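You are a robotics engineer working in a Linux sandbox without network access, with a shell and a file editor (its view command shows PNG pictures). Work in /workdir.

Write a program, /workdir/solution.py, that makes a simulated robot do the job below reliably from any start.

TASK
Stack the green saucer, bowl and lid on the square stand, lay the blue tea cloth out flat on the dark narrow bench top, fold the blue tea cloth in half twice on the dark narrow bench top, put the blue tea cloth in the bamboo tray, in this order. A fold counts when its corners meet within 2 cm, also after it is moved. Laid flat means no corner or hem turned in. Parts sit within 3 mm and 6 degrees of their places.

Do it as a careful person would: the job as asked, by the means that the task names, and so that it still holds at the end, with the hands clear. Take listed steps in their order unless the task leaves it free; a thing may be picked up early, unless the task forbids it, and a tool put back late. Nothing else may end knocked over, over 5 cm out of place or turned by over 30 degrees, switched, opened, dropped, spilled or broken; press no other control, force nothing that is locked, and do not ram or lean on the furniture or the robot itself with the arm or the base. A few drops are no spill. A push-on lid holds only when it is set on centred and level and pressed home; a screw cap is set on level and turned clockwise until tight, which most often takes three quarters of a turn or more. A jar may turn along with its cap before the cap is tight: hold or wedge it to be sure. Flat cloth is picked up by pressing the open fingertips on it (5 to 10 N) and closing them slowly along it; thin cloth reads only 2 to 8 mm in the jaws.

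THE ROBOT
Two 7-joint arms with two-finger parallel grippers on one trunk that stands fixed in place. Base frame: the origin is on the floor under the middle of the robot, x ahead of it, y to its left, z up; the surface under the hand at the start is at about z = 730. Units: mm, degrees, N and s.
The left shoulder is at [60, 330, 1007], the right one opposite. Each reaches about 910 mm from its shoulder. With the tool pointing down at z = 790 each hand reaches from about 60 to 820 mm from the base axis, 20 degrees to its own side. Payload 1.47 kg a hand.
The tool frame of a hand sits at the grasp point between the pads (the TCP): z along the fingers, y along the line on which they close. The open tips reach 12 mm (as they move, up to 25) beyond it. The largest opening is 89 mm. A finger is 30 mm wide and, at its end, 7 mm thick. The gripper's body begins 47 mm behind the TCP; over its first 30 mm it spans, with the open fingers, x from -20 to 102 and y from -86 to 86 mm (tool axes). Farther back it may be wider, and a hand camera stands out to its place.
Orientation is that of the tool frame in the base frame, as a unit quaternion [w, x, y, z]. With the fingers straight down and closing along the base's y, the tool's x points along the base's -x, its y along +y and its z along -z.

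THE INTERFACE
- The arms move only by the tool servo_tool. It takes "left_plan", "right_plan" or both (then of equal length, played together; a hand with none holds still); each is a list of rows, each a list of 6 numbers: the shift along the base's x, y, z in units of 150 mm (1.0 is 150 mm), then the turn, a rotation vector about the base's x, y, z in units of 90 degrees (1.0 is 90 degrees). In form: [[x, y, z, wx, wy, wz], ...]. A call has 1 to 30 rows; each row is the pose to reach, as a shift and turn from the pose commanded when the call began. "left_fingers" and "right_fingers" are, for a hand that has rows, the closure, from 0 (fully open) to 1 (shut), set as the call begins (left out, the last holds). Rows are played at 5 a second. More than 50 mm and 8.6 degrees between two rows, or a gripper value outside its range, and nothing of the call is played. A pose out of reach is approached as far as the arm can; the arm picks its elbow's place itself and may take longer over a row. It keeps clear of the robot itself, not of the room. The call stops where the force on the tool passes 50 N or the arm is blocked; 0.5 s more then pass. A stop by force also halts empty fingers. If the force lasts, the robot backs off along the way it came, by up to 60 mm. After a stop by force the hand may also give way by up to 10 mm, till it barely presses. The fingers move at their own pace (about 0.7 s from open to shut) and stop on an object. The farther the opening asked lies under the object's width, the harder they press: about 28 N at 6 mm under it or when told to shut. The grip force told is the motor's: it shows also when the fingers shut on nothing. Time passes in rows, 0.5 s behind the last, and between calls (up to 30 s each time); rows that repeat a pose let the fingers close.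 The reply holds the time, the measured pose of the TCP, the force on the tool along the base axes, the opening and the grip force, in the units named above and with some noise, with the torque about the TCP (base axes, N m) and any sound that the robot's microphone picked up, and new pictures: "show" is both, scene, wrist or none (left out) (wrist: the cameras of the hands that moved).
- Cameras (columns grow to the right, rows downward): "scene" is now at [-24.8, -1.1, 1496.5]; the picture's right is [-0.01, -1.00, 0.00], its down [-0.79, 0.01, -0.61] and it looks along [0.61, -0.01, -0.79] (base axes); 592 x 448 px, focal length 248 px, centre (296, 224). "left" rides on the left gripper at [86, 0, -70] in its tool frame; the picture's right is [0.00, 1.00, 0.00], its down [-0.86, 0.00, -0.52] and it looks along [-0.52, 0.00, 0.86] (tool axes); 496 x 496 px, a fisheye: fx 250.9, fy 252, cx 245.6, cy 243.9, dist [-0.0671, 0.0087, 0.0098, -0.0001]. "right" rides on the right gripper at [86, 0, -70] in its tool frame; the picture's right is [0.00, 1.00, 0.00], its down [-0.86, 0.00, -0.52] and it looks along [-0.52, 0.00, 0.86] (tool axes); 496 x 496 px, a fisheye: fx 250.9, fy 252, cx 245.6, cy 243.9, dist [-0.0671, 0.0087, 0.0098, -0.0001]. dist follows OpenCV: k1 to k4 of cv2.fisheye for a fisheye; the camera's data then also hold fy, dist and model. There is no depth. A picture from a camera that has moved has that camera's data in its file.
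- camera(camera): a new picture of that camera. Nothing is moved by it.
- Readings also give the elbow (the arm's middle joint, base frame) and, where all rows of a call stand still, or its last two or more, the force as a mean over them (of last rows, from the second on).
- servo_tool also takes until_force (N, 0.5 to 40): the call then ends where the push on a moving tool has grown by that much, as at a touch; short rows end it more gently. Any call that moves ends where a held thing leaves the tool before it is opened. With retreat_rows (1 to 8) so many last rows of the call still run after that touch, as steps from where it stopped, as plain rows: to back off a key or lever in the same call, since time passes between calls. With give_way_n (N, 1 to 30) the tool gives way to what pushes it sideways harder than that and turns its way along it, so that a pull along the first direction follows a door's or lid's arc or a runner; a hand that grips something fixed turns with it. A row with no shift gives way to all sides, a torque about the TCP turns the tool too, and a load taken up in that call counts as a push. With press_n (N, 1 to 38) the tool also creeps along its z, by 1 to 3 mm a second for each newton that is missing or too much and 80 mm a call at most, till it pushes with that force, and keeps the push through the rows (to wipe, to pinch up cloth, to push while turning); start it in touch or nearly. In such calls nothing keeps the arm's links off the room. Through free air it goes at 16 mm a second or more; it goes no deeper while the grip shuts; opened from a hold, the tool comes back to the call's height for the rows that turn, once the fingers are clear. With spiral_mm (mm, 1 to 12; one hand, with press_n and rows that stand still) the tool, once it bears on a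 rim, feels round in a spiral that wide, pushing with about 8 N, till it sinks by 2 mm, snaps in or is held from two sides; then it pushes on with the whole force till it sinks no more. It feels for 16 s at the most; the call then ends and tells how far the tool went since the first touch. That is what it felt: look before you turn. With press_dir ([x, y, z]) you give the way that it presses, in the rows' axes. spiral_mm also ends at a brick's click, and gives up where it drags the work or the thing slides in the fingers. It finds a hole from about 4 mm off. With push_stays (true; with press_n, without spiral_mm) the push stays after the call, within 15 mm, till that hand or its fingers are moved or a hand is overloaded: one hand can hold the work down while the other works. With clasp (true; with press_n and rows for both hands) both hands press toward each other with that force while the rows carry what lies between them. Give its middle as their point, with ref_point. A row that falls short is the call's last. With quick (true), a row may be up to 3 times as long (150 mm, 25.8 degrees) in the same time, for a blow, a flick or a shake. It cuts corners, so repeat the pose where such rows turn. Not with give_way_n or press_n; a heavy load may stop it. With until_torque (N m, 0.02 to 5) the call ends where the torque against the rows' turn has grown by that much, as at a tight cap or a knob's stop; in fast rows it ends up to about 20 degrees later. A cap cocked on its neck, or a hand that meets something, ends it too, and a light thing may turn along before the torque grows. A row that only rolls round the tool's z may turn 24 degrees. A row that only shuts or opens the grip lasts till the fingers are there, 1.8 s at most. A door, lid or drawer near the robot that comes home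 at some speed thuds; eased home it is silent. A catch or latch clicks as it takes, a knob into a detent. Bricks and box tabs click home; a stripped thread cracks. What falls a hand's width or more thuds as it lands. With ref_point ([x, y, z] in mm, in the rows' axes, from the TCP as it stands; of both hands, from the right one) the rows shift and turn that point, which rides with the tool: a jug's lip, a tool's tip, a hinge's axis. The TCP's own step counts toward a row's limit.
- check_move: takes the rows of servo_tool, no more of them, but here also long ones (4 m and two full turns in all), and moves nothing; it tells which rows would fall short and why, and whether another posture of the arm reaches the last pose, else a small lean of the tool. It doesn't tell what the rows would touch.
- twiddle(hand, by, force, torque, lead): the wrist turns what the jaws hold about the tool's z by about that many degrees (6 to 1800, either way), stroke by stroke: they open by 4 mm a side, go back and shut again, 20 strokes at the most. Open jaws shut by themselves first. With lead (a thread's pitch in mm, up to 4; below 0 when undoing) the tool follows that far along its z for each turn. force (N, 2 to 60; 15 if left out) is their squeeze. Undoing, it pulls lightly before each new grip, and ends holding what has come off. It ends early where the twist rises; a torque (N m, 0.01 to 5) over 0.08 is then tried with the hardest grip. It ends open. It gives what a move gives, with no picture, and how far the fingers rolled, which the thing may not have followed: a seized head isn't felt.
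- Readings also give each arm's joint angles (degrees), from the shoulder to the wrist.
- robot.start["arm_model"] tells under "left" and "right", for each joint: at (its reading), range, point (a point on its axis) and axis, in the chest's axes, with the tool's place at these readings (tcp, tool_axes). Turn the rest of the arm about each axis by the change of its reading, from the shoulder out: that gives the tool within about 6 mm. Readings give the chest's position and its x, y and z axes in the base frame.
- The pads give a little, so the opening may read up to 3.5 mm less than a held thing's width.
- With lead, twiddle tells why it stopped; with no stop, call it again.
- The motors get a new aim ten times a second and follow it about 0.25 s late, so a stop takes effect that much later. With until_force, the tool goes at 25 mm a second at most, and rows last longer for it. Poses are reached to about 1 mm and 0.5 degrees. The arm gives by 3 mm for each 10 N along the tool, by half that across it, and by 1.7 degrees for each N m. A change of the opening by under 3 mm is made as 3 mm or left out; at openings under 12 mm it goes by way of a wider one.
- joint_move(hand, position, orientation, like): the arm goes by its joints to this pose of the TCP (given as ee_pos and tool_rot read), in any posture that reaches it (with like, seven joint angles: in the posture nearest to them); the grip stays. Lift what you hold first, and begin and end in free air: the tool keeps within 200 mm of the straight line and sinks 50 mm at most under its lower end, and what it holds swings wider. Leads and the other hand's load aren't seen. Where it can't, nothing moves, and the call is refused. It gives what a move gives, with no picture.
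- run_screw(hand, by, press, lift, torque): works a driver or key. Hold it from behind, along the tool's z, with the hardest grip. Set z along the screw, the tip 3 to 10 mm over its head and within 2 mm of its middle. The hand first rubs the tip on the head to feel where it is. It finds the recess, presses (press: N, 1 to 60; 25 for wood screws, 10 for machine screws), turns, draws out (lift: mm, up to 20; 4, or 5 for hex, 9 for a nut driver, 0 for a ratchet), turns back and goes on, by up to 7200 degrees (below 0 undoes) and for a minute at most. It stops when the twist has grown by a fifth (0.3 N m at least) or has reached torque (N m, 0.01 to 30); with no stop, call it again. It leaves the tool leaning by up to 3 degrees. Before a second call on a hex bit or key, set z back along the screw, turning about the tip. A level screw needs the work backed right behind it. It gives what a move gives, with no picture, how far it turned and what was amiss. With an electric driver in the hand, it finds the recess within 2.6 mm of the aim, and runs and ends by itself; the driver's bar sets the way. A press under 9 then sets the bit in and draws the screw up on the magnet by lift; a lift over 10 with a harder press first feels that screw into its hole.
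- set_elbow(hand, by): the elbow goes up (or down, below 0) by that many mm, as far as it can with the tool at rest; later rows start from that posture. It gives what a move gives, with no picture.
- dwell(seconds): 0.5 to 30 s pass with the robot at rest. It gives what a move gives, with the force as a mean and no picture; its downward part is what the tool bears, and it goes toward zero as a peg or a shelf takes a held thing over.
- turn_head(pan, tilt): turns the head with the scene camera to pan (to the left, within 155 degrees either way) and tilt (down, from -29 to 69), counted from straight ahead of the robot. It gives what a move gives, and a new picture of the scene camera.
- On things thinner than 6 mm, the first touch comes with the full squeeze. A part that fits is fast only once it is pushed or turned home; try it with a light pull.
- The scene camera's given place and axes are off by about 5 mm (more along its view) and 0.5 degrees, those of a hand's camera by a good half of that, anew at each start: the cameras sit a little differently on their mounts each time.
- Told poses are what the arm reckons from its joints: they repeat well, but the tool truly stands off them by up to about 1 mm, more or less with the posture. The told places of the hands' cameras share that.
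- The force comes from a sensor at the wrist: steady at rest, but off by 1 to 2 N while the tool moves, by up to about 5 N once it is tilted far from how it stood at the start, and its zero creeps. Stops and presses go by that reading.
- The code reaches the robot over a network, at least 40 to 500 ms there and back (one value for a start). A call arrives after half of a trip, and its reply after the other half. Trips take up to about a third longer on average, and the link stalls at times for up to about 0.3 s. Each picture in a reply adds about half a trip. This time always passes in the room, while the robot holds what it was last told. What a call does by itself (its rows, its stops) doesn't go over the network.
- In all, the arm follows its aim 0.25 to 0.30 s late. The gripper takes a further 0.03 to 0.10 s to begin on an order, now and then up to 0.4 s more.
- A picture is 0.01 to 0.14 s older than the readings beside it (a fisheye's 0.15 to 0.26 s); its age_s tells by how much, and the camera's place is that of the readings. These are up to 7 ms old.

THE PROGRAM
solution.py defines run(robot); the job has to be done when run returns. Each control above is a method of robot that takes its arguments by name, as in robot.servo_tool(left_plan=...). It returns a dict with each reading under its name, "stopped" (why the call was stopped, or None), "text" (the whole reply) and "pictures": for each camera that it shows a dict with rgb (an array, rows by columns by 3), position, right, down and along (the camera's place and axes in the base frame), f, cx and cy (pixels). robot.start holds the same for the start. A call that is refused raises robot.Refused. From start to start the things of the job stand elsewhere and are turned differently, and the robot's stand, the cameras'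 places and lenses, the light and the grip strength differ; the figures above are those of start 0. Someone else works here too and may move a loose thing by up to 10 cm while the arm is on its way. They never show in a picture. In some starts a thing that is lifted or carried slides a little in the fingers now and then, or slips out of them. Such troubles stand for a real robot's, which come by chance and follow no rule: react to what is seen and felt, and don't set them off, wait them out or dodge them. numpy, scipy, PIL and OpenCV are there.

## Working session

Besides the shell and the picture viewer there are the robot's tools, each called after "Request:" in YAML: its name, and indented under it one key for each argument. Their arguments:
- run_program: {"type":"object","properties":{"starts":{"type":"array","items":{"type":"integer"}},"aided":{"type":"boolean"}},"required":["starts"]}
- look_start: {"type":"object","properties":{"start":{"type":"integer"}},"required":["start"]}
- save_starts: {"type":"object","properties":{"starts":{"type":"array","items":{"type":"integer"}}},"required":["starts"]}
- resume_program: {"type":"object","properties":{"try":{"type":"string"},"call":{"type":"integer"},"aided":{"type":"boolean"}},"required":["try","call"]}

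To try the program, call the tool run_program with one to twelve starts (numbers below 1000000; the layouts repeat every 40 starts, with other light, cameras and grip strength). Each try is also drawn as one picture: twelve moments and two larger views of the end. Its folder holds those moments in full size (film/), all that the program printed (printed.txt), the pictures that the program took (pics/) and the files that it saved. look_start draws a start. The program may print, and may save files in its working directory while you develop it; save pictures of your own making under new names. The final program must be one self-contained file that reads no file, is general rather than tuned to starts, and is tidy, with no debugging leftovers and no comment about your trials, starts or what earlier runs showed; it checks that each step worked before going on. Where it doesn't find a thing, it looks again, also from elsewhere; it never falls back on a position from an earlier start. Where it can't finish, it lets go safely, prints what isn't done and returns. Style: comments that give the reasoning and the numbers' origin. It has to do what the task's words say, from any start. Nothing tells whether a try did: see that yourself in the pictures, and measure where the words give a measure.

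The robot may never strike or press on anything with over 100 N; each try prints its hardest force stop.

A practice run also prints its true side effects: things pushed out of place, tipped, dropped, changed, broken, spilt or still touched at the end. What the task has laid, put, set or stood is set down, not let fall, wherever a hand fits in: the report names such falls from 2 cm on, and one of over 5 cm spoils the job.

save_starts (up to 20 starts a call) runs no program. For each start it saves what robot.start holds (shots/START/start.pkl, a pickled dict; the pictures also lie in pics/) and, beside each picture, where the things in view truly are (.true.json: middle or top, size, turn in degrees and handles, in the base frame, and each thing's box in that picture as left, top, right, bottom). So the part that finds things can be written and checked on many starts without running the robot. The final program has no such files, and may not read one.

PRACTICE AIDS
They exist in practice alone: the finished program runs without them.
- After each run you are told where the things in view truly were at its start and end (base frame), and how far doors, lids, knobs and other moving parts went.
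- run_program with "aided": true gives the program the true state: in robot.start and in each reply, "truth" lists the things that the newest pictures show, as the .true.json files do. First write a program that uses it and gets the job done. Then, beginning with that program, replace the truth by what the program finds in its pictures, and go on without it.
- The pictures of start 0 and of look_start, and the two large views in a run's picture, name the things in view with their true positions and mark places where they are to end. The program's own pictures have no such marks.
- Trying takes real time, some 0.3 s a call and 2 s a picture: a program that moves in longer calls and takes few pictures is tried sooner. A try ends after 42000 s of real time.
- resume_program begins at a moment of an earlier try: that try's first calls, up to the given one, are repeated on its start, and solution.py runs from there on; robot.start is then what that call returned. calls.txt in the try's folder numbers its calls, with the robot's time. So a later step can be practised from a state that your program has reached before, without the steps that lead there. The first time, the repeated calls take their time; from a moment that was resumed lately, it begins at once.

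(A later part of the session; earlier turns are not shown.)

View /workdir/v/a.png

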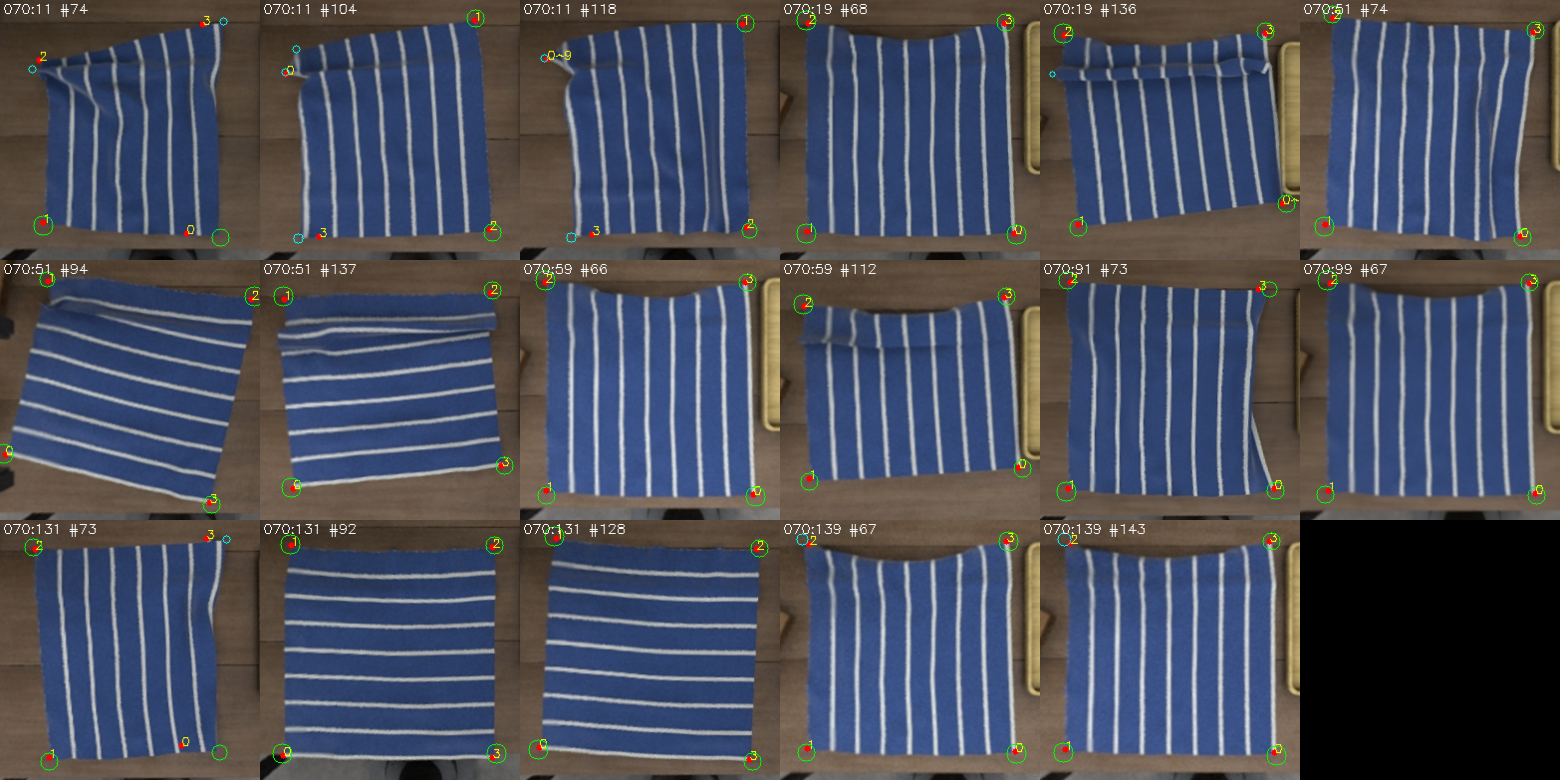

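```bash
cd /workdir; ls; wc -l src/*.py; cat dev/l1.py
```

```text
__pycache__
cv.py
dev
dl.sh
ft.py
hg.py
hv.py
kin.py
last.sh
lay.py
lp.py
ls1.py
lv.py
mk.sh
mont.py
pics
pr.sh
pv.py
runs
shots
show.py
sm.py
sm.sh
solution.py
src
src_old1
src_old2
src_old3
start0
t10.py
t11.py
t12.py
t13.py
t14.py
t15.py
t16.py
t17.py
t18.py
t2.py
t3.py
t4.py
t5.py
t6.py
t7.py
t8.py
t9.py
tab.py
tv.py
v
  225 src/a_core.py
  121 src/b_view.py
  140 src/c_find.py
  155 src/d_cloth.py
  146 src/e_bench.py
  245 src/f_stack.py
  149 src/g_hands.py
  283 src/h_spread.py
  186 src/i_fold.py
   69 src/j_job.py
   90 src/z_log.py
 1809 total
MAXLAYS=3
def ending(self,v):
    H=self.hands
    H.follow([(-15,CLOTH,0)],step=25,hold=3)
    def start(x,lean): H.follow([(-15,100,0),(x,50,lean)],step=20)
    if v==0: x=85; start(x,0); H.follow([(x,42,0),(x-25,17,0),(x-30,9,0),(x-15,8,0)],step=5,hold=1)
    if v==1: x=85; start(x,20); H.follow([(x,36,20),(x-25,10,20),(x-10,7,0)],step=5,hold=1)
    if v==2: x=60; start(x,0); H.follow([(x,42,0),(x-25,17,0),(x-30,10,0),(x-2,9,0)],step=5,hold=1)
    if v==3: x=60; start(x,20); H.follow([(x,36,20),(x-25,11,20),(x+10,11,20),(x+15,7,0)],step=5,hold=1)
    H.press(HANDS,3); self.arms.stay(HANDS,5,gap=50,press_n=3)
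    dev_state('opened')
    H.slide({h:(self.bench.edge+250-self.arms.at[h][0],0) for h in HANDS},3)
    H.expected=np.array([self.bench.edge+150,np.mean(H.lane())])
def run(robot):
    t0=_time.time()
    robot,B=quick_survey(robot)
    H=ClothHands(B); S=Spreader(H); V=[STARTNO//40%4]
    def lay(self): dprint('  variant',V[0]); ending(self,V[0])
    Spreader.lay=lay
    dprint('STACKED #%d edge %.0f lane %.0f %.0f'%(robot.n,B.edge,*H.lane()))
    try:
        cloth=S.spread(); dprint('FLAT')
        if robot.n<130: S.tried=[]; S.relay(cloth,False); H.see('left')
    except (Failed,Disturbed) as e: print('FAILED',e)
    finally: dev_state('END','real %.0f'%(_time.time()-t0)); save_log()
```

```bash
cd /workdir; cat src/h_spread.py
```

```text
# ---------------------------------------------------------------- laying the cloth flat

class Grip(NamedTuple):
    """Where to pinch a corner, and the direction in which the hem to be held up leaves it."""
    place: np.ndarray
    hem: float


class Spreader:
    """Holds the cloth up by two neighbouring corners, draws it onto the bench over the front edge and smooths it.

    The edge straightens the hem that hangs free. If a grip was not at a real
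    corner, the cloth still ends more open than it was, and the next round does better.
    """

    ALONG = 17.0        # from the corner to the pinch along the hem: half a finger's width
    FLAP = 50.0         # from the hem to the pinch: long enough to be laid out and then pressed on
    MARGIN = 12.0       # from the bench's front edge to the flat cloth
    SPAN = CLOTH - 2 * ALONG - 3

    def __init__(self, hands):
        self.hands, self.bench, self.arms = hands, hands.bench, hands.arms
        self.tried = []     # tips that have been pinched; if a place comes up again, that try led nowhere
        self.slides = 0     # pulls and turns since the cloth was last laid

    def grip_at(self, corner, side, inset):
        hem = corner.sides[side]
        inward = hem[::-1] * ([-1, 1] if side == 0 else [1, -1])
        along = self.ALONG + 2 + inset * max(corner.sides[0] @ corner.sides[1], 0)
        return Grip(corner.place + along * hem + (inset + 2) * inward, bearing(hem))

    def pairs(self, cloth, turned):
        """Pairs of tips, the likeliest to be neighbouring corners first: their worth, the tips and the hem's length."""
        tips, pairs = cloth.tips(), []
        for a, b in product(tips, tips):
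            span, arc = norm(a.place - b.place), (b.arc - a.arc) % len(cloth.outline)
            if 115 < span < FULL + 25 and arc < len(cloth.outline) / 2 + 30:
                # The stripes cross the hem between a striped and a plain corner, and run along that between like ones.
                real = (min(a.likeness, b.likeness) > 0.55
                        and (a.crossed == 0, b.crossed == 1) == (a.striped != b.striped,) * 2)
                worth = a.likeness + b.likeness + 0.3 * real + 0.3 * np.exp(-((arc - CLOTH) / 70) ** 2) + span / 1000
                # The far side is the handiest; but a fault that the last lay left there only falls out if it hangs free.
                far = unit(bearing(b.place - a.place))[1]
                worth += 0.25 * far - 0.75 * (turned and far > 0.7) - 0.3 * min(self.stale(a), self.stale(b))
                pairs.append((worth, a, b, CLOTH if real else min(arc + 5, CLOTH)))
        return sorted(pairs, key=lambda pair: -pair[0])

    def stale(self, tip):
        return sum(norm(tip.place - place) < 10 for place in self.tried)

    def options(self, hand, grip, opening):
        """The best few ways to take a grip: their worth, the pose, and the yaw at which the hem then runs along y."""
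        end = (self.bench.edge + CLOTH - self.FLAP, np.mean(self.hands.lane()) + SIDE[hand] * self.SPAN / 2)
        turn = wrap(-90 * SIDE[hand] - grip.hem)
        found = []
        for square_on in (90 * SIDE[hand] - turn, 270 * SIDE[hand] - turn):
            for yaw in square_on + np.array([0, -10, 10, -20, 20]):
                for lean in (0, -6, 6, -11, 11, -16, 16):   # for reach, or to keep the wrists apart
                    p = within_reach(hand, pose(grip.place, BENCH_Z, yaw, lean * unit(yaw)))
                    room = min(self.hands.room(hand, p, opening),
                               self.bench.room(hand, pose(end, BENCH_Z + 20, yaw + turn), PINCH_OPENING))
                    # A pinch gathers nothing if one fingertip is 5 mm higher than the other.
                    uneven = opening * np.radians(p[4:] @ unit(yaw + 90))
                    worth = 3 * min(room - 8, 0) - 2 * uneven ** 2 - norm(p[4:]) ** 2 / 30 - abs(yaw - square_on) / 4
                    found.append((worth, p, yaw + turn))
        return sorted(found, key=lambda option: -option[0])[:22]

    def plan(self, a, b, inset, opening):
        """The best way to take two tips: how awkward it is, the poses, and the yaws at which the hem runs along y."""
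        best, gaps = (np.inf, None, None), dict.fromkeys(HANDS, PINCH_OPENING)
        if unit(bearing(b.place - a.place))[1] < -0.5:
            return best     # on the near side the arms would have to cross
        for left, right in product(self.options("left", self.grip_at(b, 1, inset), opening),
                                   self.options("right", self.grip_at(a, 0, inset), opening)):
            worths, poses, yaws = (dict(zip(HANDS, column)) for column in zip(left, right))
            awkward = -sum(worths.values())
            if awkward < best[0]:
                # The robot blocks its arms at some 40 mm from each other. On the way down they are still in the open.
                over = {hand: within_reach(hand, raised(p, 120)) for hand, p in poses.items()}
                awkward += 2 * max(42 - apart(poses, gaps), 32 - apart(over, gaps), 0)
                best = min(best, (awkward, poses, yaws), key=lambda plan: plan[0])
        return best

    def middle(self):
        """The place where both hands have the most room and reach."""
        return np.array([self.bench.edge + 145, np.mean(self.hands.lane())])

    def fetch(self, cloth, turn=0.0):
        """Slide the whole cloth to the middle, and turn it on the way."""
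        hands, goal = self.hands, self.middle()
        inner = cloth.outline.mean(0)
        hand = min(HANDS, key=lambda hand: norm(inner - SHOULDER[hand]))
        lean = lean_to_reach(hand, inner)
        yaw = self.bench.best_yaw(hand, lambda yaw: [pose(inner, BENCH_Z, yaw, lean), pose(goal, BENCH_Z, yaw + turn, lean)],
                                  90 * SIDE[hand], gap=55)
        dprint('  fetch', (goal - cloth.middle).round(), round(turn))  # DEV
        self.bench.park(OTHER[hand])
        hands.touch({hand: pose(inner, BENCH_Z + 8, yaw, lean)}, 55, 4)
        hands.slide({hand: goal - cloth.middle}, 4, {hand: turn})
        hands.expected = goal

    def pull_apart(self, poses, yaws, length):
        """Press on two tips and draw the hem between them straight, along x or y. That makes room for two pinches."""
        across, centre = (poses["left"] - poses["right"])[:2], (poses["left"] + poses["right"])[:2] / 2
        heading = 90 * round(bearing(across) % 360 / 90) % 360
        along, outward = unit(heading), unit(heading - 90)
        # Neither tip may move toward the rest of the cloth: pushed, it would buckle.
        out = min((centre - self.middle()) @ outward + abs(across @ outward) / 2 + 5, 125)
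        centre = self.middle() + out * outward + [15 * abs(along[0]), 0]
        dprint('  pull', *(p[[0, 1, 3]].round() for p in poses.values()), 'to %.0f' % length)  # DEV
        self.hands.touch(poses, 0, 4)
        self.hands.slide({hand: centre + SIDE[hand] * (length / 2 - self.ALONG - 2) * along - p[:2] for hand, p in poses.items()},
                         4, {hand: yaws[hand] + heading - 90 - p[3] for hand, p in poses.items()}, step=6)

    def hold_up(self, yaws):
        """Lift the pinched corners till the cloth hangs free, swing them into line with y and stretch the hem."""
        hands, start = self.hands, dict(self.arms.at)
        across, middle = (start["left"] - start["right"])[:2], (start["left"] + start["right"])[:2] / 2
        span, above = min(norm(across), self.SPAN), (min(middle[0], self.bench.edge + 150), np.mean(hands.lane()))

        def line(share, z, span=span, leaning=1):
            heading = bearing(across) + share * wrap(90 - bearing(across))
            centre = middle + share * (above - middle)
            return {hand: within_reach(hand, pose(
                centre + SIDE[hand] * span / 2 * unit(heading), BENCH_Z + z, p[3] + share * (yaws[hand] - p[3]),
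                leaning * p[4:] @ unit(bearing(across)) * unit(heading))) for hand, p in start.items()}

        # Swinging on the way up keeps the nearer hand from rising into the other's forearm.
        stops = [line(0, 70), line(0.3, CLOTH - 100), line(0.65, CLOTH - 30), line(1, CLOTH)]
        hands.move({hand: [stop[hand] for stop in stops] for hand in HANDS}, step=22, hold=1)
        # Points that are nearer to each other than two corners come taut sooner.
        self.arms.move({hand: [p] for hand, p in line(1, CLOTH, self.SPAN, 0).items()}, step=2.5, until_force=3)
        dev_state('taut')  # DEV
        hands.check_held(HANDS)

    def lay(self):
        hands, hanging = self.hands, CLOTH - self.FLAP
        hands.follow([(-15, hanging + 50, 0)], step=25, hold=3)
        hands.follow([(-15, hanging - 45, 0), (90, 115, 0), (hanging - 2, self.FLAP + 2, 0)], step=20)
        # Backing off a little as the flap comes down lays it out ahead; going on would roll it under.
        hands.follow([(hanging - 2, self.FLAP - 8, 0), (hanging - 22, 22, 0)], step=7, hold=1)
        self.arms.stay(HANDS, 4, gap=30)
        hands.withdraw(HANDS)
        hands.expected = np.array([self.bench.edge + 125, np.mean(hands.lane())])

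    def smooth(self, cloth):
        """Draw out the pleat that `lay` leaves, by the far hem. The rest of the cloth's weight holds against it."""
        ahead, left = unit(cloth.yaw), unit(cloth.yaw + 90)
        inward = max(self.bench.edge + self.MARGIN + 5 - cloth.corners[:, 0].min(), 0)
        poses, shifts = {}, {}
        for hand, corner, depth in zip(HANDS, cloth.corners[[2, 1]], cloth.depths):
            offsets = cloth.outline - corner
            hem = offsets[(np.abs(offsets @ left + SIDE[hand] * 24) < 10) & (offsets @ ahead > -40)]
            place = corner - SIDE[hand] * 24 * left + ((np.median(hem @ ahead) if len(hem) else 0) - 17) * ahead
            shifts[hand] = (max(FLAT - depth + 4, 0) + inward) * ahead + 1.5 * SIDE[hand] * left
            poses[hand] = pose(place, BENCH_Z, LAYING_YAW[hand] + cloth.yaw, lean_to_reach(hand, place + shifts[hand]))
        self.hands.touch(poses, 0, 3, cloth)
        self.hands.slide(shifts, 3)
        self.hands.expected = cloth.middle + np.mean(list(shifts.values()), axis=0) / 2

    def press_diagonal(self, cloth, insets):
        """Press on two opposite corners, {index: how far in}. Returns each hand's corner and the way out over it."""
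        corners = dict(zip(HANDS, sorted(insets, key=lambda i: -cloth.corners[i][1])))
        ways = {hand: unit(bearing(cloth.corners[i] - cloth.corners[i - 2])) for hand, i in corners.items()}
        self.hands.touch({hand: pose(cloth.corners[i] - insets[i] * ways[hand], BENCH_Z, LAYING_YAW[hand],
                                     lean_to_reach(hand, cloth.corners[i])) for hand, i in corners.items()}, 0, 4, cloth)
        return corners, ways

    def square_up(self, cloth):
        """Stretch the shorter diagonal: that takes out wrinkles, and a cloth that lies skewed doesn't fold true."""
        first = np.argmin(cloth.diagonals)
        ways = self.press_diagonal(cloth, {first: 35, first + 2: 35})[1]
        # It springs back by about 3 mm at each end.
        pull = max(np.ptp(cloth.diagonals), FULL * np.sqrt(2) - 2 - cloth.diagonals[first]) / 2 + 3
        self.hands.slide({hand: pull * ways[hand] for hand in HANDS}, 4, step=1.5)

    def corner_heights(self, cloth):
        """How far the corners stand up, from their shift between two views. In one view they may well look flat."""
        bench, tips, places = self.bench, [], []
        farthest = min(cloth.middle[0] + 120, bench.wall - 140, 660)    # beyond that the hand would have to lean
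        for x in (farthest, farthest - 230):
            view = bench.look("left", (x, cloth.middle[1]), 950, LAYING_YAW["left"])
            outline = (find_cloth(view, bench.wall) or cloth).outline
            tips.append(outline[(outline @ unit(cloth.yaw + np.arange(225, 585, 90))).argmax(0)])
            places.append(view.place)
        return norm(tips[0] - tips[1]) * (places[0][2] - BENCH_Z) / norm(places[0] - places[1])

    def stroke(self, cloth, corner):
        """Stroke a corner that stands up outward and press it down, while the other hand holds the cloth."""
        corners, ways = self.press_diagonal(cloth, {corner: 65, (corner + 2) % 4: 35})
        hand = min(corners, key=lambda hand: corners[hand] != corner)
        skimming = raised(self.arms.at[hand], 2.5)
        self.hands.move({hand: [skimming, skimming + [*(52 * ways[hand]), 0, 0, 0, 0]]}, step=6)
        self.hands.press([hand], 5)
        self.hands.withdraw(HANDS)

    def relay(self, cloth, turned):
        """Do the next thing toward laying the cloth anew by its likeliest corners. Returns whether it was laid."""
        pairs = self.pairs(cloth, turned)[:5]
        dprint('pairs', ' '.join('%.2f(%.1f %.1f %.0f/%.0f)' % (w, a.likeness, b.likeness, norm(a.place - b.place), L) for w, a, b, L in pairs))  # DEV
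        for worth, a, b, length in pairs:
            if worth < pairs[0][0] - 0.35 and self.slides < 3:
                break
            if self.slides < 3 and norm(a.place - b.place) < length - 18:
                awkward, poses, yaws = self.plan(a, b, 16, 0)
                if awkward < 45:
                    self.slides += 1
                    return self.pull_apart(poses, yaws, length)
            awkward, poses, yaws = self.plan(a, b, self.FLAP, PINCH_OPENING)
            dprint('   awkward %.0f' % awkward)  # DEV
            if awkward < 30:
                dprint('  take', *(p[[0, 1, 3, 4, 5]].round() for p in poses.values()))  # DEV
                self.tried += [a.place, b.place]
                self.slides = 0
                self.hands.pinch(poses)
                self.hold_up(yaws)
                self.lay()
                return True
        if pairs and self.slides < 3:
            # The best pair can't be taken as it lies: turn it to the far side.
            self.slides += 1
            _, a, b, _ = pairs[0]
            return self.fetch(cloth, wrap(90 - bearing(b.place - a.place)))
        return self.shake_out(cloth)

    def shake_out(self, cloth):
        """Where two hands find no hold, lift the cloth by one tip and let it down again: that shows other corners."""
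        options = [(tip.likeness + worth / 30 - 0.3 * self.stale(tip), tip.place, hand, p)
                   for tip in cloth.tips() for side in (0, 1) for hand in HANDS
                   for worth, p, _ in self.options(hand, self.grip_at(tip, side, 35), PINCH_OPENING)[:1]]
        if not options:
            return self.fetch(cloth)
        _, place, hand, p = max(options, key=lambda option: option[0])
        self.tried.append(place)
        self.slides = 0
        dprint('  shake', hand, p[[0, 1, 3]].round())  # DEV
        self.bench.park(OTHER[hand])
        self.hands.pinch({hand: p})
        self.hands.trail(hand)
        return True

    def improve(self, cloth, patient):
        """Do the next thing for a cloth that lies open, but for a pleat, wrinkles or a raised corner.

        Returns whether there was nothing to do."""
        right, left = self.hands.lane()
        if cloth.corners[:, 1].min() < right - 5 or cloth.corners[:, 1].max() > left + 5:
            self.fetch(cloth, -cloth.yaw)
        elif cloth.depths.min() < FLAT - 12 or cloth.corners[:, 0].min() < self.bench.edge + self.MARGIN:
            self.smooth(cloth)
        elif not cloth.is_flat() or patient and np.ptp(cloth.diagonals) > 4.5:
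            self.square_up(cloth)
        else:
            heights = self.corner_heights(cloth)
            dprint('   heights', heights.round())  # DEV
            if heights.max() < 12:
                return True
            self.stroke(cloth, heights.argmax())
        return False

    def spread(self):
        """Returns the cloth once it is seen to lie flat and square."""
        least, idle, lays = np.inf, 0, 0
        for _ in range(40):
            cloth = self.hands.see("left")
            idle, least = 0 if cloth.flaws() < least - 4 else idle + 1, min(least, cloth.flaws())
            try:
                if np.abs(cloth.middle - self.middle()).max() > 60:
                    self.fetch(cloth, -cloth.yaw * cloth.lies_open())
                elif cloth.lies_open() and idle < (4 if cloth.is_flat() else 2):
                    if self.improve(cloth, patient=idle < 2):
                        return cloth
                else:
                    if lays == MAXLAYS: raise Failed('dev bound')  # DEV
                    if self.relay(cloth, turned=lays > 0 and cloth.dent < 30):
                        least, lays = np.inf, lays + 1
            except Disturbed as trouble:
                print(f"Spreading the cloth: {trouble}; looking again.")
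                dprint('  !!', trouble)  # DEV
                self.hands.let_go()
        raise Failed("the cloth could not be laid flat")
```

```bash
cd /workdir; cat src/a_core.py src/g_hands.py
```

```text
"""Stack a tea set, then spread, fold and put away a tea cloth.

Lengths are in mm, angles in degrees and forces in N, all in the base frame.
"""
from itertools import product
from typing import NamedTuple

import cv2
import numpy as np
from scipy import ndimage
from scipy.optimize import minimize
from scipy.spatial.transform import Rotation

HANDS = ("left", "right")
OTHER = {"left": "right", "right": "left"}
SIDE = {"left": 1, "right": -1}
SHOULDER = {"left": np.array([60.0, 330.0]), "right": np.array([60.0, -330.0])}
BENCH_Z = 730.0
BENCH_DEPTH = 447.0         # from the front edge to the wall behind
MAX_GAP = 89.0
TIP = 25.0                  # nearly shut fingertips end this far beyond the TCP
CAMERA = (86.0, 0.0, -70.0)  # in the tool frame
UPRIGHT_REACH = 700.0       # from the shoulder with the tool upright: 649 of arm + 76 of wrist, less a reserve
WRIST_HEIGHT = 272.0        # from the fingertips back to the wrist's bend


class Failed(Exception):
    """A step could not be done; the message says which and why."""


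def unit(angle):
    """Level unit vector at this bearing."""
    return np.array([np.cos(np.radians(angle)), np.sin(np.radians(angle))])


def bearing(vector):
    return float(np.degrees(np.arctan2(vector[1], vector[0])))


def wrap(angle, period=360.0):
    return (angle + period / 2) % period - period / 2


def norm(vector):
    return np.linalg.norm(vector, axis=-1)


# ---------------------------------------------------------------- moving the arms

def pose(xy, z, yaw, lean=(0.0, 0.0)):
    """A hand's pose: the point between the fingertips, the yaw and the lean.

    At yaw 0 the jaws close along y and the camera is on the robot's side. Yaw
    is not wrapped, so a move turns the way that the last joint allows. Lean is
    a level vector: where the fingers point, and by how many degrees.
    """
    return np.array([xy[0], xy[1], z, yaw, lean[0], lean[1]], float)


def raised(p, by):
    return p + [0, 0, by, 0, 0, 0]


def axes_of(p):
    """The tool's axes, as columns, at this pose."""
    turn = Rotation.from_rotvec([p[5], -p[4], 0], degrees=True) * Rotation.from_euler("z", p[3], degrees=True)
    return turn.as_matrix() @ np.diag([-1.0, 1.0, -1.0])


def tcp_of(p):
    return p[:3] - TIP * axes_of(p)[:, 2]


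def yaw_range(hand, xy):
    """Yaws that the last joint allows: all but those that point the camera at the shoulder."""
    out = bearing(np.asarray(xy) - SHOULDER[hand])
    return (out + 12, out + 348) if hand == "left" else (out - 348, out - 12)


def least_lean(hand, xy, z):
    """The way out from the shoulder, and the least lean that way (below 0: inward) at which a point is reached."""
    out = np.asarray(xy) - SHOULDER[hand]
    # A raised wrist leaves less of the arm's 649 mm for the level reach.
    lost = 649 - np.sqrt(max(649 ** 2 - (z + WRIST_HEIGHT - 1007) ** 2, 0))
    missing = norm(out) + lost - UPRIGHT_REACH
    return out / norm(out), np.degrees(np.arcsin(np.clip(missing / (WRIST_HEIGHT - 25 * np.sign(missing)), -1, 0.6)))


def lean_to_reach(hand, xy, z=BENCH_Z):
    out, least = least_lean(hand, xy, z)
    return out * max(least, 0)


def within_reach(hand, p):
    """The pose, leaned outward as much more as it takes to reach it."""
    out, least = least_lean(hand, p[:2], p[2])
    return pose(p, p[2], p[3], p[4:] + out * max(least - p[4:] @ out, 0))


def short_by(gap):
    """How much less far than TIP the fingertips reach at an opening: they swing out on an arc."""
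    return 13 * (gap / MAX_GAP) ** 3


def balls(hand, p, gap):
    """Middles and radii of balls that enclose a hand and its forearm. The elbow stays above the shoulder."""
    own = np.array([(0, -gap / 2, 5, 25), (0, gap / 2, 5, 25), (0, -20 - gap / 3, -45, 35), (0, 20 + gap / 3, -45, 35),
                    (45, 0, -75, 40), (85, 0, -80, 38), (0, 0, -100, 50), (0, 0, -150, 50), (0, 0, -200, 50), (0, 0, -247, 50)])
    middles = tcp_of(p) + own[:, :3] @ axes_of(p).T
    forearm = np.linspace(middles[-1], (100, 270 * SIDE[hand], 1290), 8)[1:5]
    return np.vstack([middles, forearm]), np.append(own[:, 3], [60] * len(forearm))


def apart(poses, gaps):
    """The distance between the two arms at these poses and openings."""
    (left, left_radii), (right, right_radii) = (balls(hand, poses[hand], gaps[hand]) for hand in HANDS)
    return (norm(left[:, None] - right) - left_radii[:, None] - right_radii).min()


class Arms:
    """Moves the hands through lists of poses and keeps the newest readings."""

    def __init__(self, robot):
        self.robot = robot
        self.readings = dict(robot.start)
        self.at = {}
        for hand in HANDS:
            # The last joint's sign tells at which end of its range the hand starts.
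            wound = self.readings[hand + "_joint angles"][6] > 0
            self.at[hand] = pose((0, 0), 0, 360.0 * SIDE[hand] * wound)
            self.sync(hand)

    def gap(self, hand):
        return self.readings[hand + "_finger_gap"]

    def push(self, hand):
        """Upward force on the tool."""
        return self.readings[hand + "_contact_force"][2]

    def axes(self, hand):
        w, x, y, z = self.readings[hand + "_tool_rot"]
        return Rotation.from_quat([x, y, z, w]).as_matrix()

    def measured(self, hand):
        axes = self.axes(hand)
        level = axes[:2, 2]
        lean = level / max(norm(level), 1e-9) * np.degrees(np.arccos(np.clip(-axes[2, 2], -1, 1)))
        upright = Rotation.from_rotvec([lean[1], -lean[0], 0], degrees=True).inv().as_matrix() @ axes
        yaw = self.at[hand][3] + wrap(bearing(-upright[:2, 0]) - self.at[hand][3])
        tip = np.array(self.readings[hand + "_ee_pos"]) + TIP * axes[:, 2]
        return pose(tip, tip[2], yaw, lean)

    def sync(self, hand):
        self.at[hand] = self.measured(hand)

    def _rows(self, ways, step):
        """Cut the ways into rows within the limits of 50 mm and 8.6 degrees, the hands in step."""
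        rows = {hand: [] for hand in ways}
        last = {hand: self.at[hand] for hand in ways}
        for targets in zip(*ways.values()):
            count = 1
            for hand, target in zip(ways, targets):
                change = target - last[hand]
                turn = abs(change[3]) + norm(change[4:])
                count = max(count, np.ceil(norm(change[:3]) / step), np.ceil(turn / 8.2))
            for hand, target in zip(ways, targets):
                rows[hand] += list(np.linspace(last[hand], target, int(count) + 1)[1:])
                last[hand] = target
        return rows

    def _plan(self, hand, rows):
        origin, axes = tcp_of(self.at[hand]), axes_of(self.at[hand])
        return [[*((tcp_of(p) - origin) / 150).tolist(),
                 *(Rotation.from_matrix(axes_of(p) @ axes.T).as_rotvec(degrees=True) / 90).tolist()] for p in rows]

    def _would_meet(self, rows):
        """Whether the rows bring the arms too near. The robot's own check lets a hand run into the other arm."""
        gaps = {hand: self.gap(hand) for hand in HANDS}
        least = min(15, apart(self.at, gaps) - 3)
        return any(apart({**self.at, **dict(zip(rows, poses))}, gaps) < least for poses in zip(*rows.values()))

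    def move(self, ways, step=40.0, gap=None, hold=0, **options):
        """Play {hand: [poses]} at `step` mm a row. Returns why it ended early, or None."""
        rows = self._rows(ways, step)
        if self._would_meet(rows):
            return "the arms would meet"
        rows = {hand: r + r[-1:] * hold for hand, r in rows.items()}
        while any(rows.values()):
            # A rotation vector can't tell a turn of over half a circle, so long turns take more calls.
            count = min(sum(abs(p[3] - self.at[hand][3]) < 150 for p in r[:30]) for hand, r in rows.items())
            call = dict(options)
            for hand in rows:
                call[hand + "_plan"] = self._plan(hand, rows[hand][:count])
                if gap is not None:
                    call[hand + "_fingers"] = float(np.clip(1 - gap / MAX_GAP, 0, 1))
            reply = self.robot.servo_tool(**call)
            self.readings.update(reply)
            gap = None
            trouble = reply["stopped"] or ("out of reach" if "out of reach" in reply["text"] else None)
            for hand in rows:
                self.at[hand], rows[hand] = rows[hand][count - 1], rows[hand][count:]
                if trouble or "press_n" in options:
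                    self.sync(hand)
            if trouble:
                return trouble
        return None

    def go(self, hand, *poses, **options):
        return self.move({hand: list(poses)}, **options)

    def stay(self, hands, rows, **options):
        return self.move({hand: [self.at[hand]] for hand in hands}, hold=rows - 1, **options)

    def twisted(self, hand):
        """Whether the upper arm has rolled far: left to itself, the elbow wanders till a joint meets its end."""
        return abs(self.readings[hand + "_joint angles"][2]) > 70

    def settle_posture(self, hand, target):
        """Go to a pose by the joints, with the elbow up and the wrist unflipped: from there the whole bench is reached."""
        like = [20, -20, -20, 120, -10, 75, float(SIDE[hand] * target[3] - 180)]
        x, y, z, w = Rotation.from_matrix(axes_of(target)).as_quat()
        self.readings.update(self.robot.joint_move(
            hand=hand, position=tcp_of(target).tolist(), orientation=[w, x, y, z], like=like))
        self.at[hand] = target
        self.sync(hand)


# ---------------------------------------------------------------- handling the cloth

LAYING_YAW = {"left": 90.0, "right": -270.0}    # jaws along x, and both cameras on the side away from the stack
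PINCH_OPENING = 36.0


class Disturbed(Exception):
    """The cloth was moved, missed or lost in the middle of a step: it has to be looked at again."""


class Spoilt(Exception):
    """A fold has gone wrong: the cloth has to be laid flat again."""


def outside(points, thing, width):
    """How far the nearest of some points is outside a square thing."""
    own = (np.asarray(points)[..., :2] - thing.place[:2]) @ unit(thing.yaw + np.array([0, 90]))
    return np.abs(own).max(-1).min() - width / 2


class ClothHands:
    """What the hands can do with the cloth."""

    def __init__(self, bench):
        self.bench = bench
        self.arms = bench.arms
        self.expected = None    # about where the cloth is

    def lane(self):
        """The y range that is free between the tray and the stand."""
        def half(thing, width):
            return width / 2 * np.abs(unit(thing.yaw)).sum()
        tray, stand = self.bench.tray, self.bench.stand
        return tray.place[1] + half(tray, TRAY_WIDTH), stand.place[1] - half(stand, STAND_WIDTH)

    def room(self, hand, p, gap):
        """Like Bench.room, for fingers that go down to the bench: they also have to miss the stand and the tray."""
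        bench = self.bench
        tips = p[:2] + np.array([(x, y * (gap / 2 + 8)) for x in (-15, 15) for y in (-1, 1)]) @ axes_of(p)[:2, :2].T
        return min(bench.room(hand, p, gap), 8 + outside(tips, bench.stand, STAND_WIDTH),
                   8 + outside(tips, bench.tray, TRAY_WIDTH), 10 + tips[:, 0].min() - bench.edge)

    def see(self, hand, z=BENCH_Z + 1, height=940):
        """The cloth's whole outline, seen from above."""
        bench = self.bench
        bench.park(OTHER[hand])
        if self.arms.twisted(hand):
            bench.park(hand)
        if self.expected is None:
            self.expected = np.array([bench.wall - 200, np.mean(self.lane())])
        for _ in range(3):
            cloth = find_cloth(bench.look(hand, self.expected, height, LAYING_YAW[hand]), bench.wall, z)
            if cloth is None:
                cloth = bench.search(hand, "cloth", lambda view: find_cloth(view, bench.wall, z))
            self.expected, height = cloth.middle, 950
            if cloth.whole:
                break
        dev_cloth(cloth)  # DEV
        return cloth

    def move(self, ways, **options):
        trouble = self.arms.move(ways, **options)
        if trouble:
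            raise Disturbed(trouble)

    def follow(self, stops, **options):
        """Move both hands in their planes of y through stops of (mm from the front edge, height, lean along x)."""
        at, edge = self.arms.at, self.bench.edge
        self.move({hand: [within_reach(hand, pose((edge + x, at[hand][1]), BENCH_Z + z, at[hand][3], (lean, at[hand][5])))
                          for x, z, lean in stops] for hand in HANDS}, **options)

    def touch(self, poses, opening, force, seen=None):
        """Bring the fingertips down on the cloth and press. Two hands turn well apart, and then close in.

        If a smooth cloth was `seen`, a last picture from just above it has to agree; a heap gives way too soon for that.
        """
        if min(self.room(hand, p, opening) for hand, p in poses.items()) < 0:
            raise Disturbed("there is no room for the hands")
        over = {hand: within_reach(hand, raised(p, 110)) for hand, p in poses.items()}
        wide = max(150 - norm((poses["left"] - poses["right"])[:2]) / 2, 0) if len(poses) == 2 else 0
        for hand, p in over.items():
            if self.bench.travel(hand, within_reach(hand, p + [0, SIDE[hand] * wide, 0, 0, 0, 0]), gap=opening):
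                raise Disturbed("a hand did not get over the cloth")
        self.move({hand: [over[hand], raised(p, 9 - short_by(opening))] for hand, p in poses.items()}, step=25, hold=1)
        if seen and not seen.shows_in(self.bench.picture(next(iter(poses)))):
            raise Disturbed("the cloth was moved")
        self.press(poses, force)

    def press(self, hands, force):
        """A light press creeps slowly, so wait till it is felt."""
        for _ in range(4):
            self.arms.stay(hands, 6, press_n=force, push_stays=True)
            if all(self.arms.push(hand) > 0.6 * force for hand in hands):
                return
        raise Disturbed("the fingers did not get down to the cloth")

    def slide(self, shifts, force, turns=None, step=9):
        """Draw the cloth over the bench under the pressing fingertips, which grip it better than the bench does."""
        self.move({hand: [within_reach(hand, self.arms.at[hand] + [*shift, 0, turns[hand] if turns else 0, 0, 0])]
                   for hand, shift in shifts.items()}, step=step, press_n=force)
        self.withdraw(shifts)

    def pinch(self, poses, seen=None):
        """Gather a pleat between the fingertips under pressure, and shut them wholly after a little rise."""
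        arms = self.arms
        self.touch(poses, PINCH_OPENING, 7, seen)
        arms.stay(poses, 4, press_n=7, gap=0)
        arms.move({hand: [raised(arms.at[hand], 4)] for hand in poses}, hold=2, gap=0)
        for hand in poses:
            arms.sync(hand)
        dev_state('pinched')  # DEV
        self.check_held(poses)

    def holds(self, hand):
        return 0.8 < self.arms.gap(hand) < 14

    def check_held(self, hands):
        if not all(self.holds(hand) for hand in hands):
            raise Disturbed("the fingers are empty")

    def withdraw(self, hands):
        at = self.arms.at
        self.arms.move({hand: [raised(at[hand], 40), within_reach(hand, raised(at[hand], 130))] for hand in hands}, step=25)

    def trail(self, hand):
        """Lay down a cloth that one hand holds. Drawn over the front edge, it doesn't bunch."""
        edge, lane, yaw = self.bench.edge, np.mean(self.lane()), self.arms.at[hand][3]
        yaw = np.clip(yaw, yaw_range(hand, (edge + 260, lane))[0] + 25, yaw_range(hand, (edge, lane))[1] - 25)
        stops = [(120, 330), (10, 330), (10, 215), (110, 135), (240, 60), (270, 20)]
        self.arms.go(hand, within_reach(hand, pose(self.arms.at[hand], BENCH_Z + 250, self.arms.at[hand][3])),
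                     *[within_reach(hand, pose((edge + x, lane), BENCH_Z + z, yaw)) for x, z in stops], step=22, hold=1)
        self.arms.stay([hand], 4, gap=40)
        self.withdraw([hand])
        self.expected = np.array([edge + 150, lane])

    def let_go(self):
        """After a mishap, set down on the bench whatever is still held, and raise the hands."""
        arms, bench = self.arms, self.bench
        lifted = [hand for hand in HANDS if self.holds(hand) and arms.at[hand][2] > BENCH_Z + 30][:1]
        for hand in HANDS:
            if hand not in lifted:
                arms.stay([hand], 3, gap=40)
                if arms.at[hand][2] < bench.TRAVEL_Z:
                    self.withdraw([hand])
        for hand in lifted:
            bench.park(OTHER[hand])
            self.trail(hand)
```

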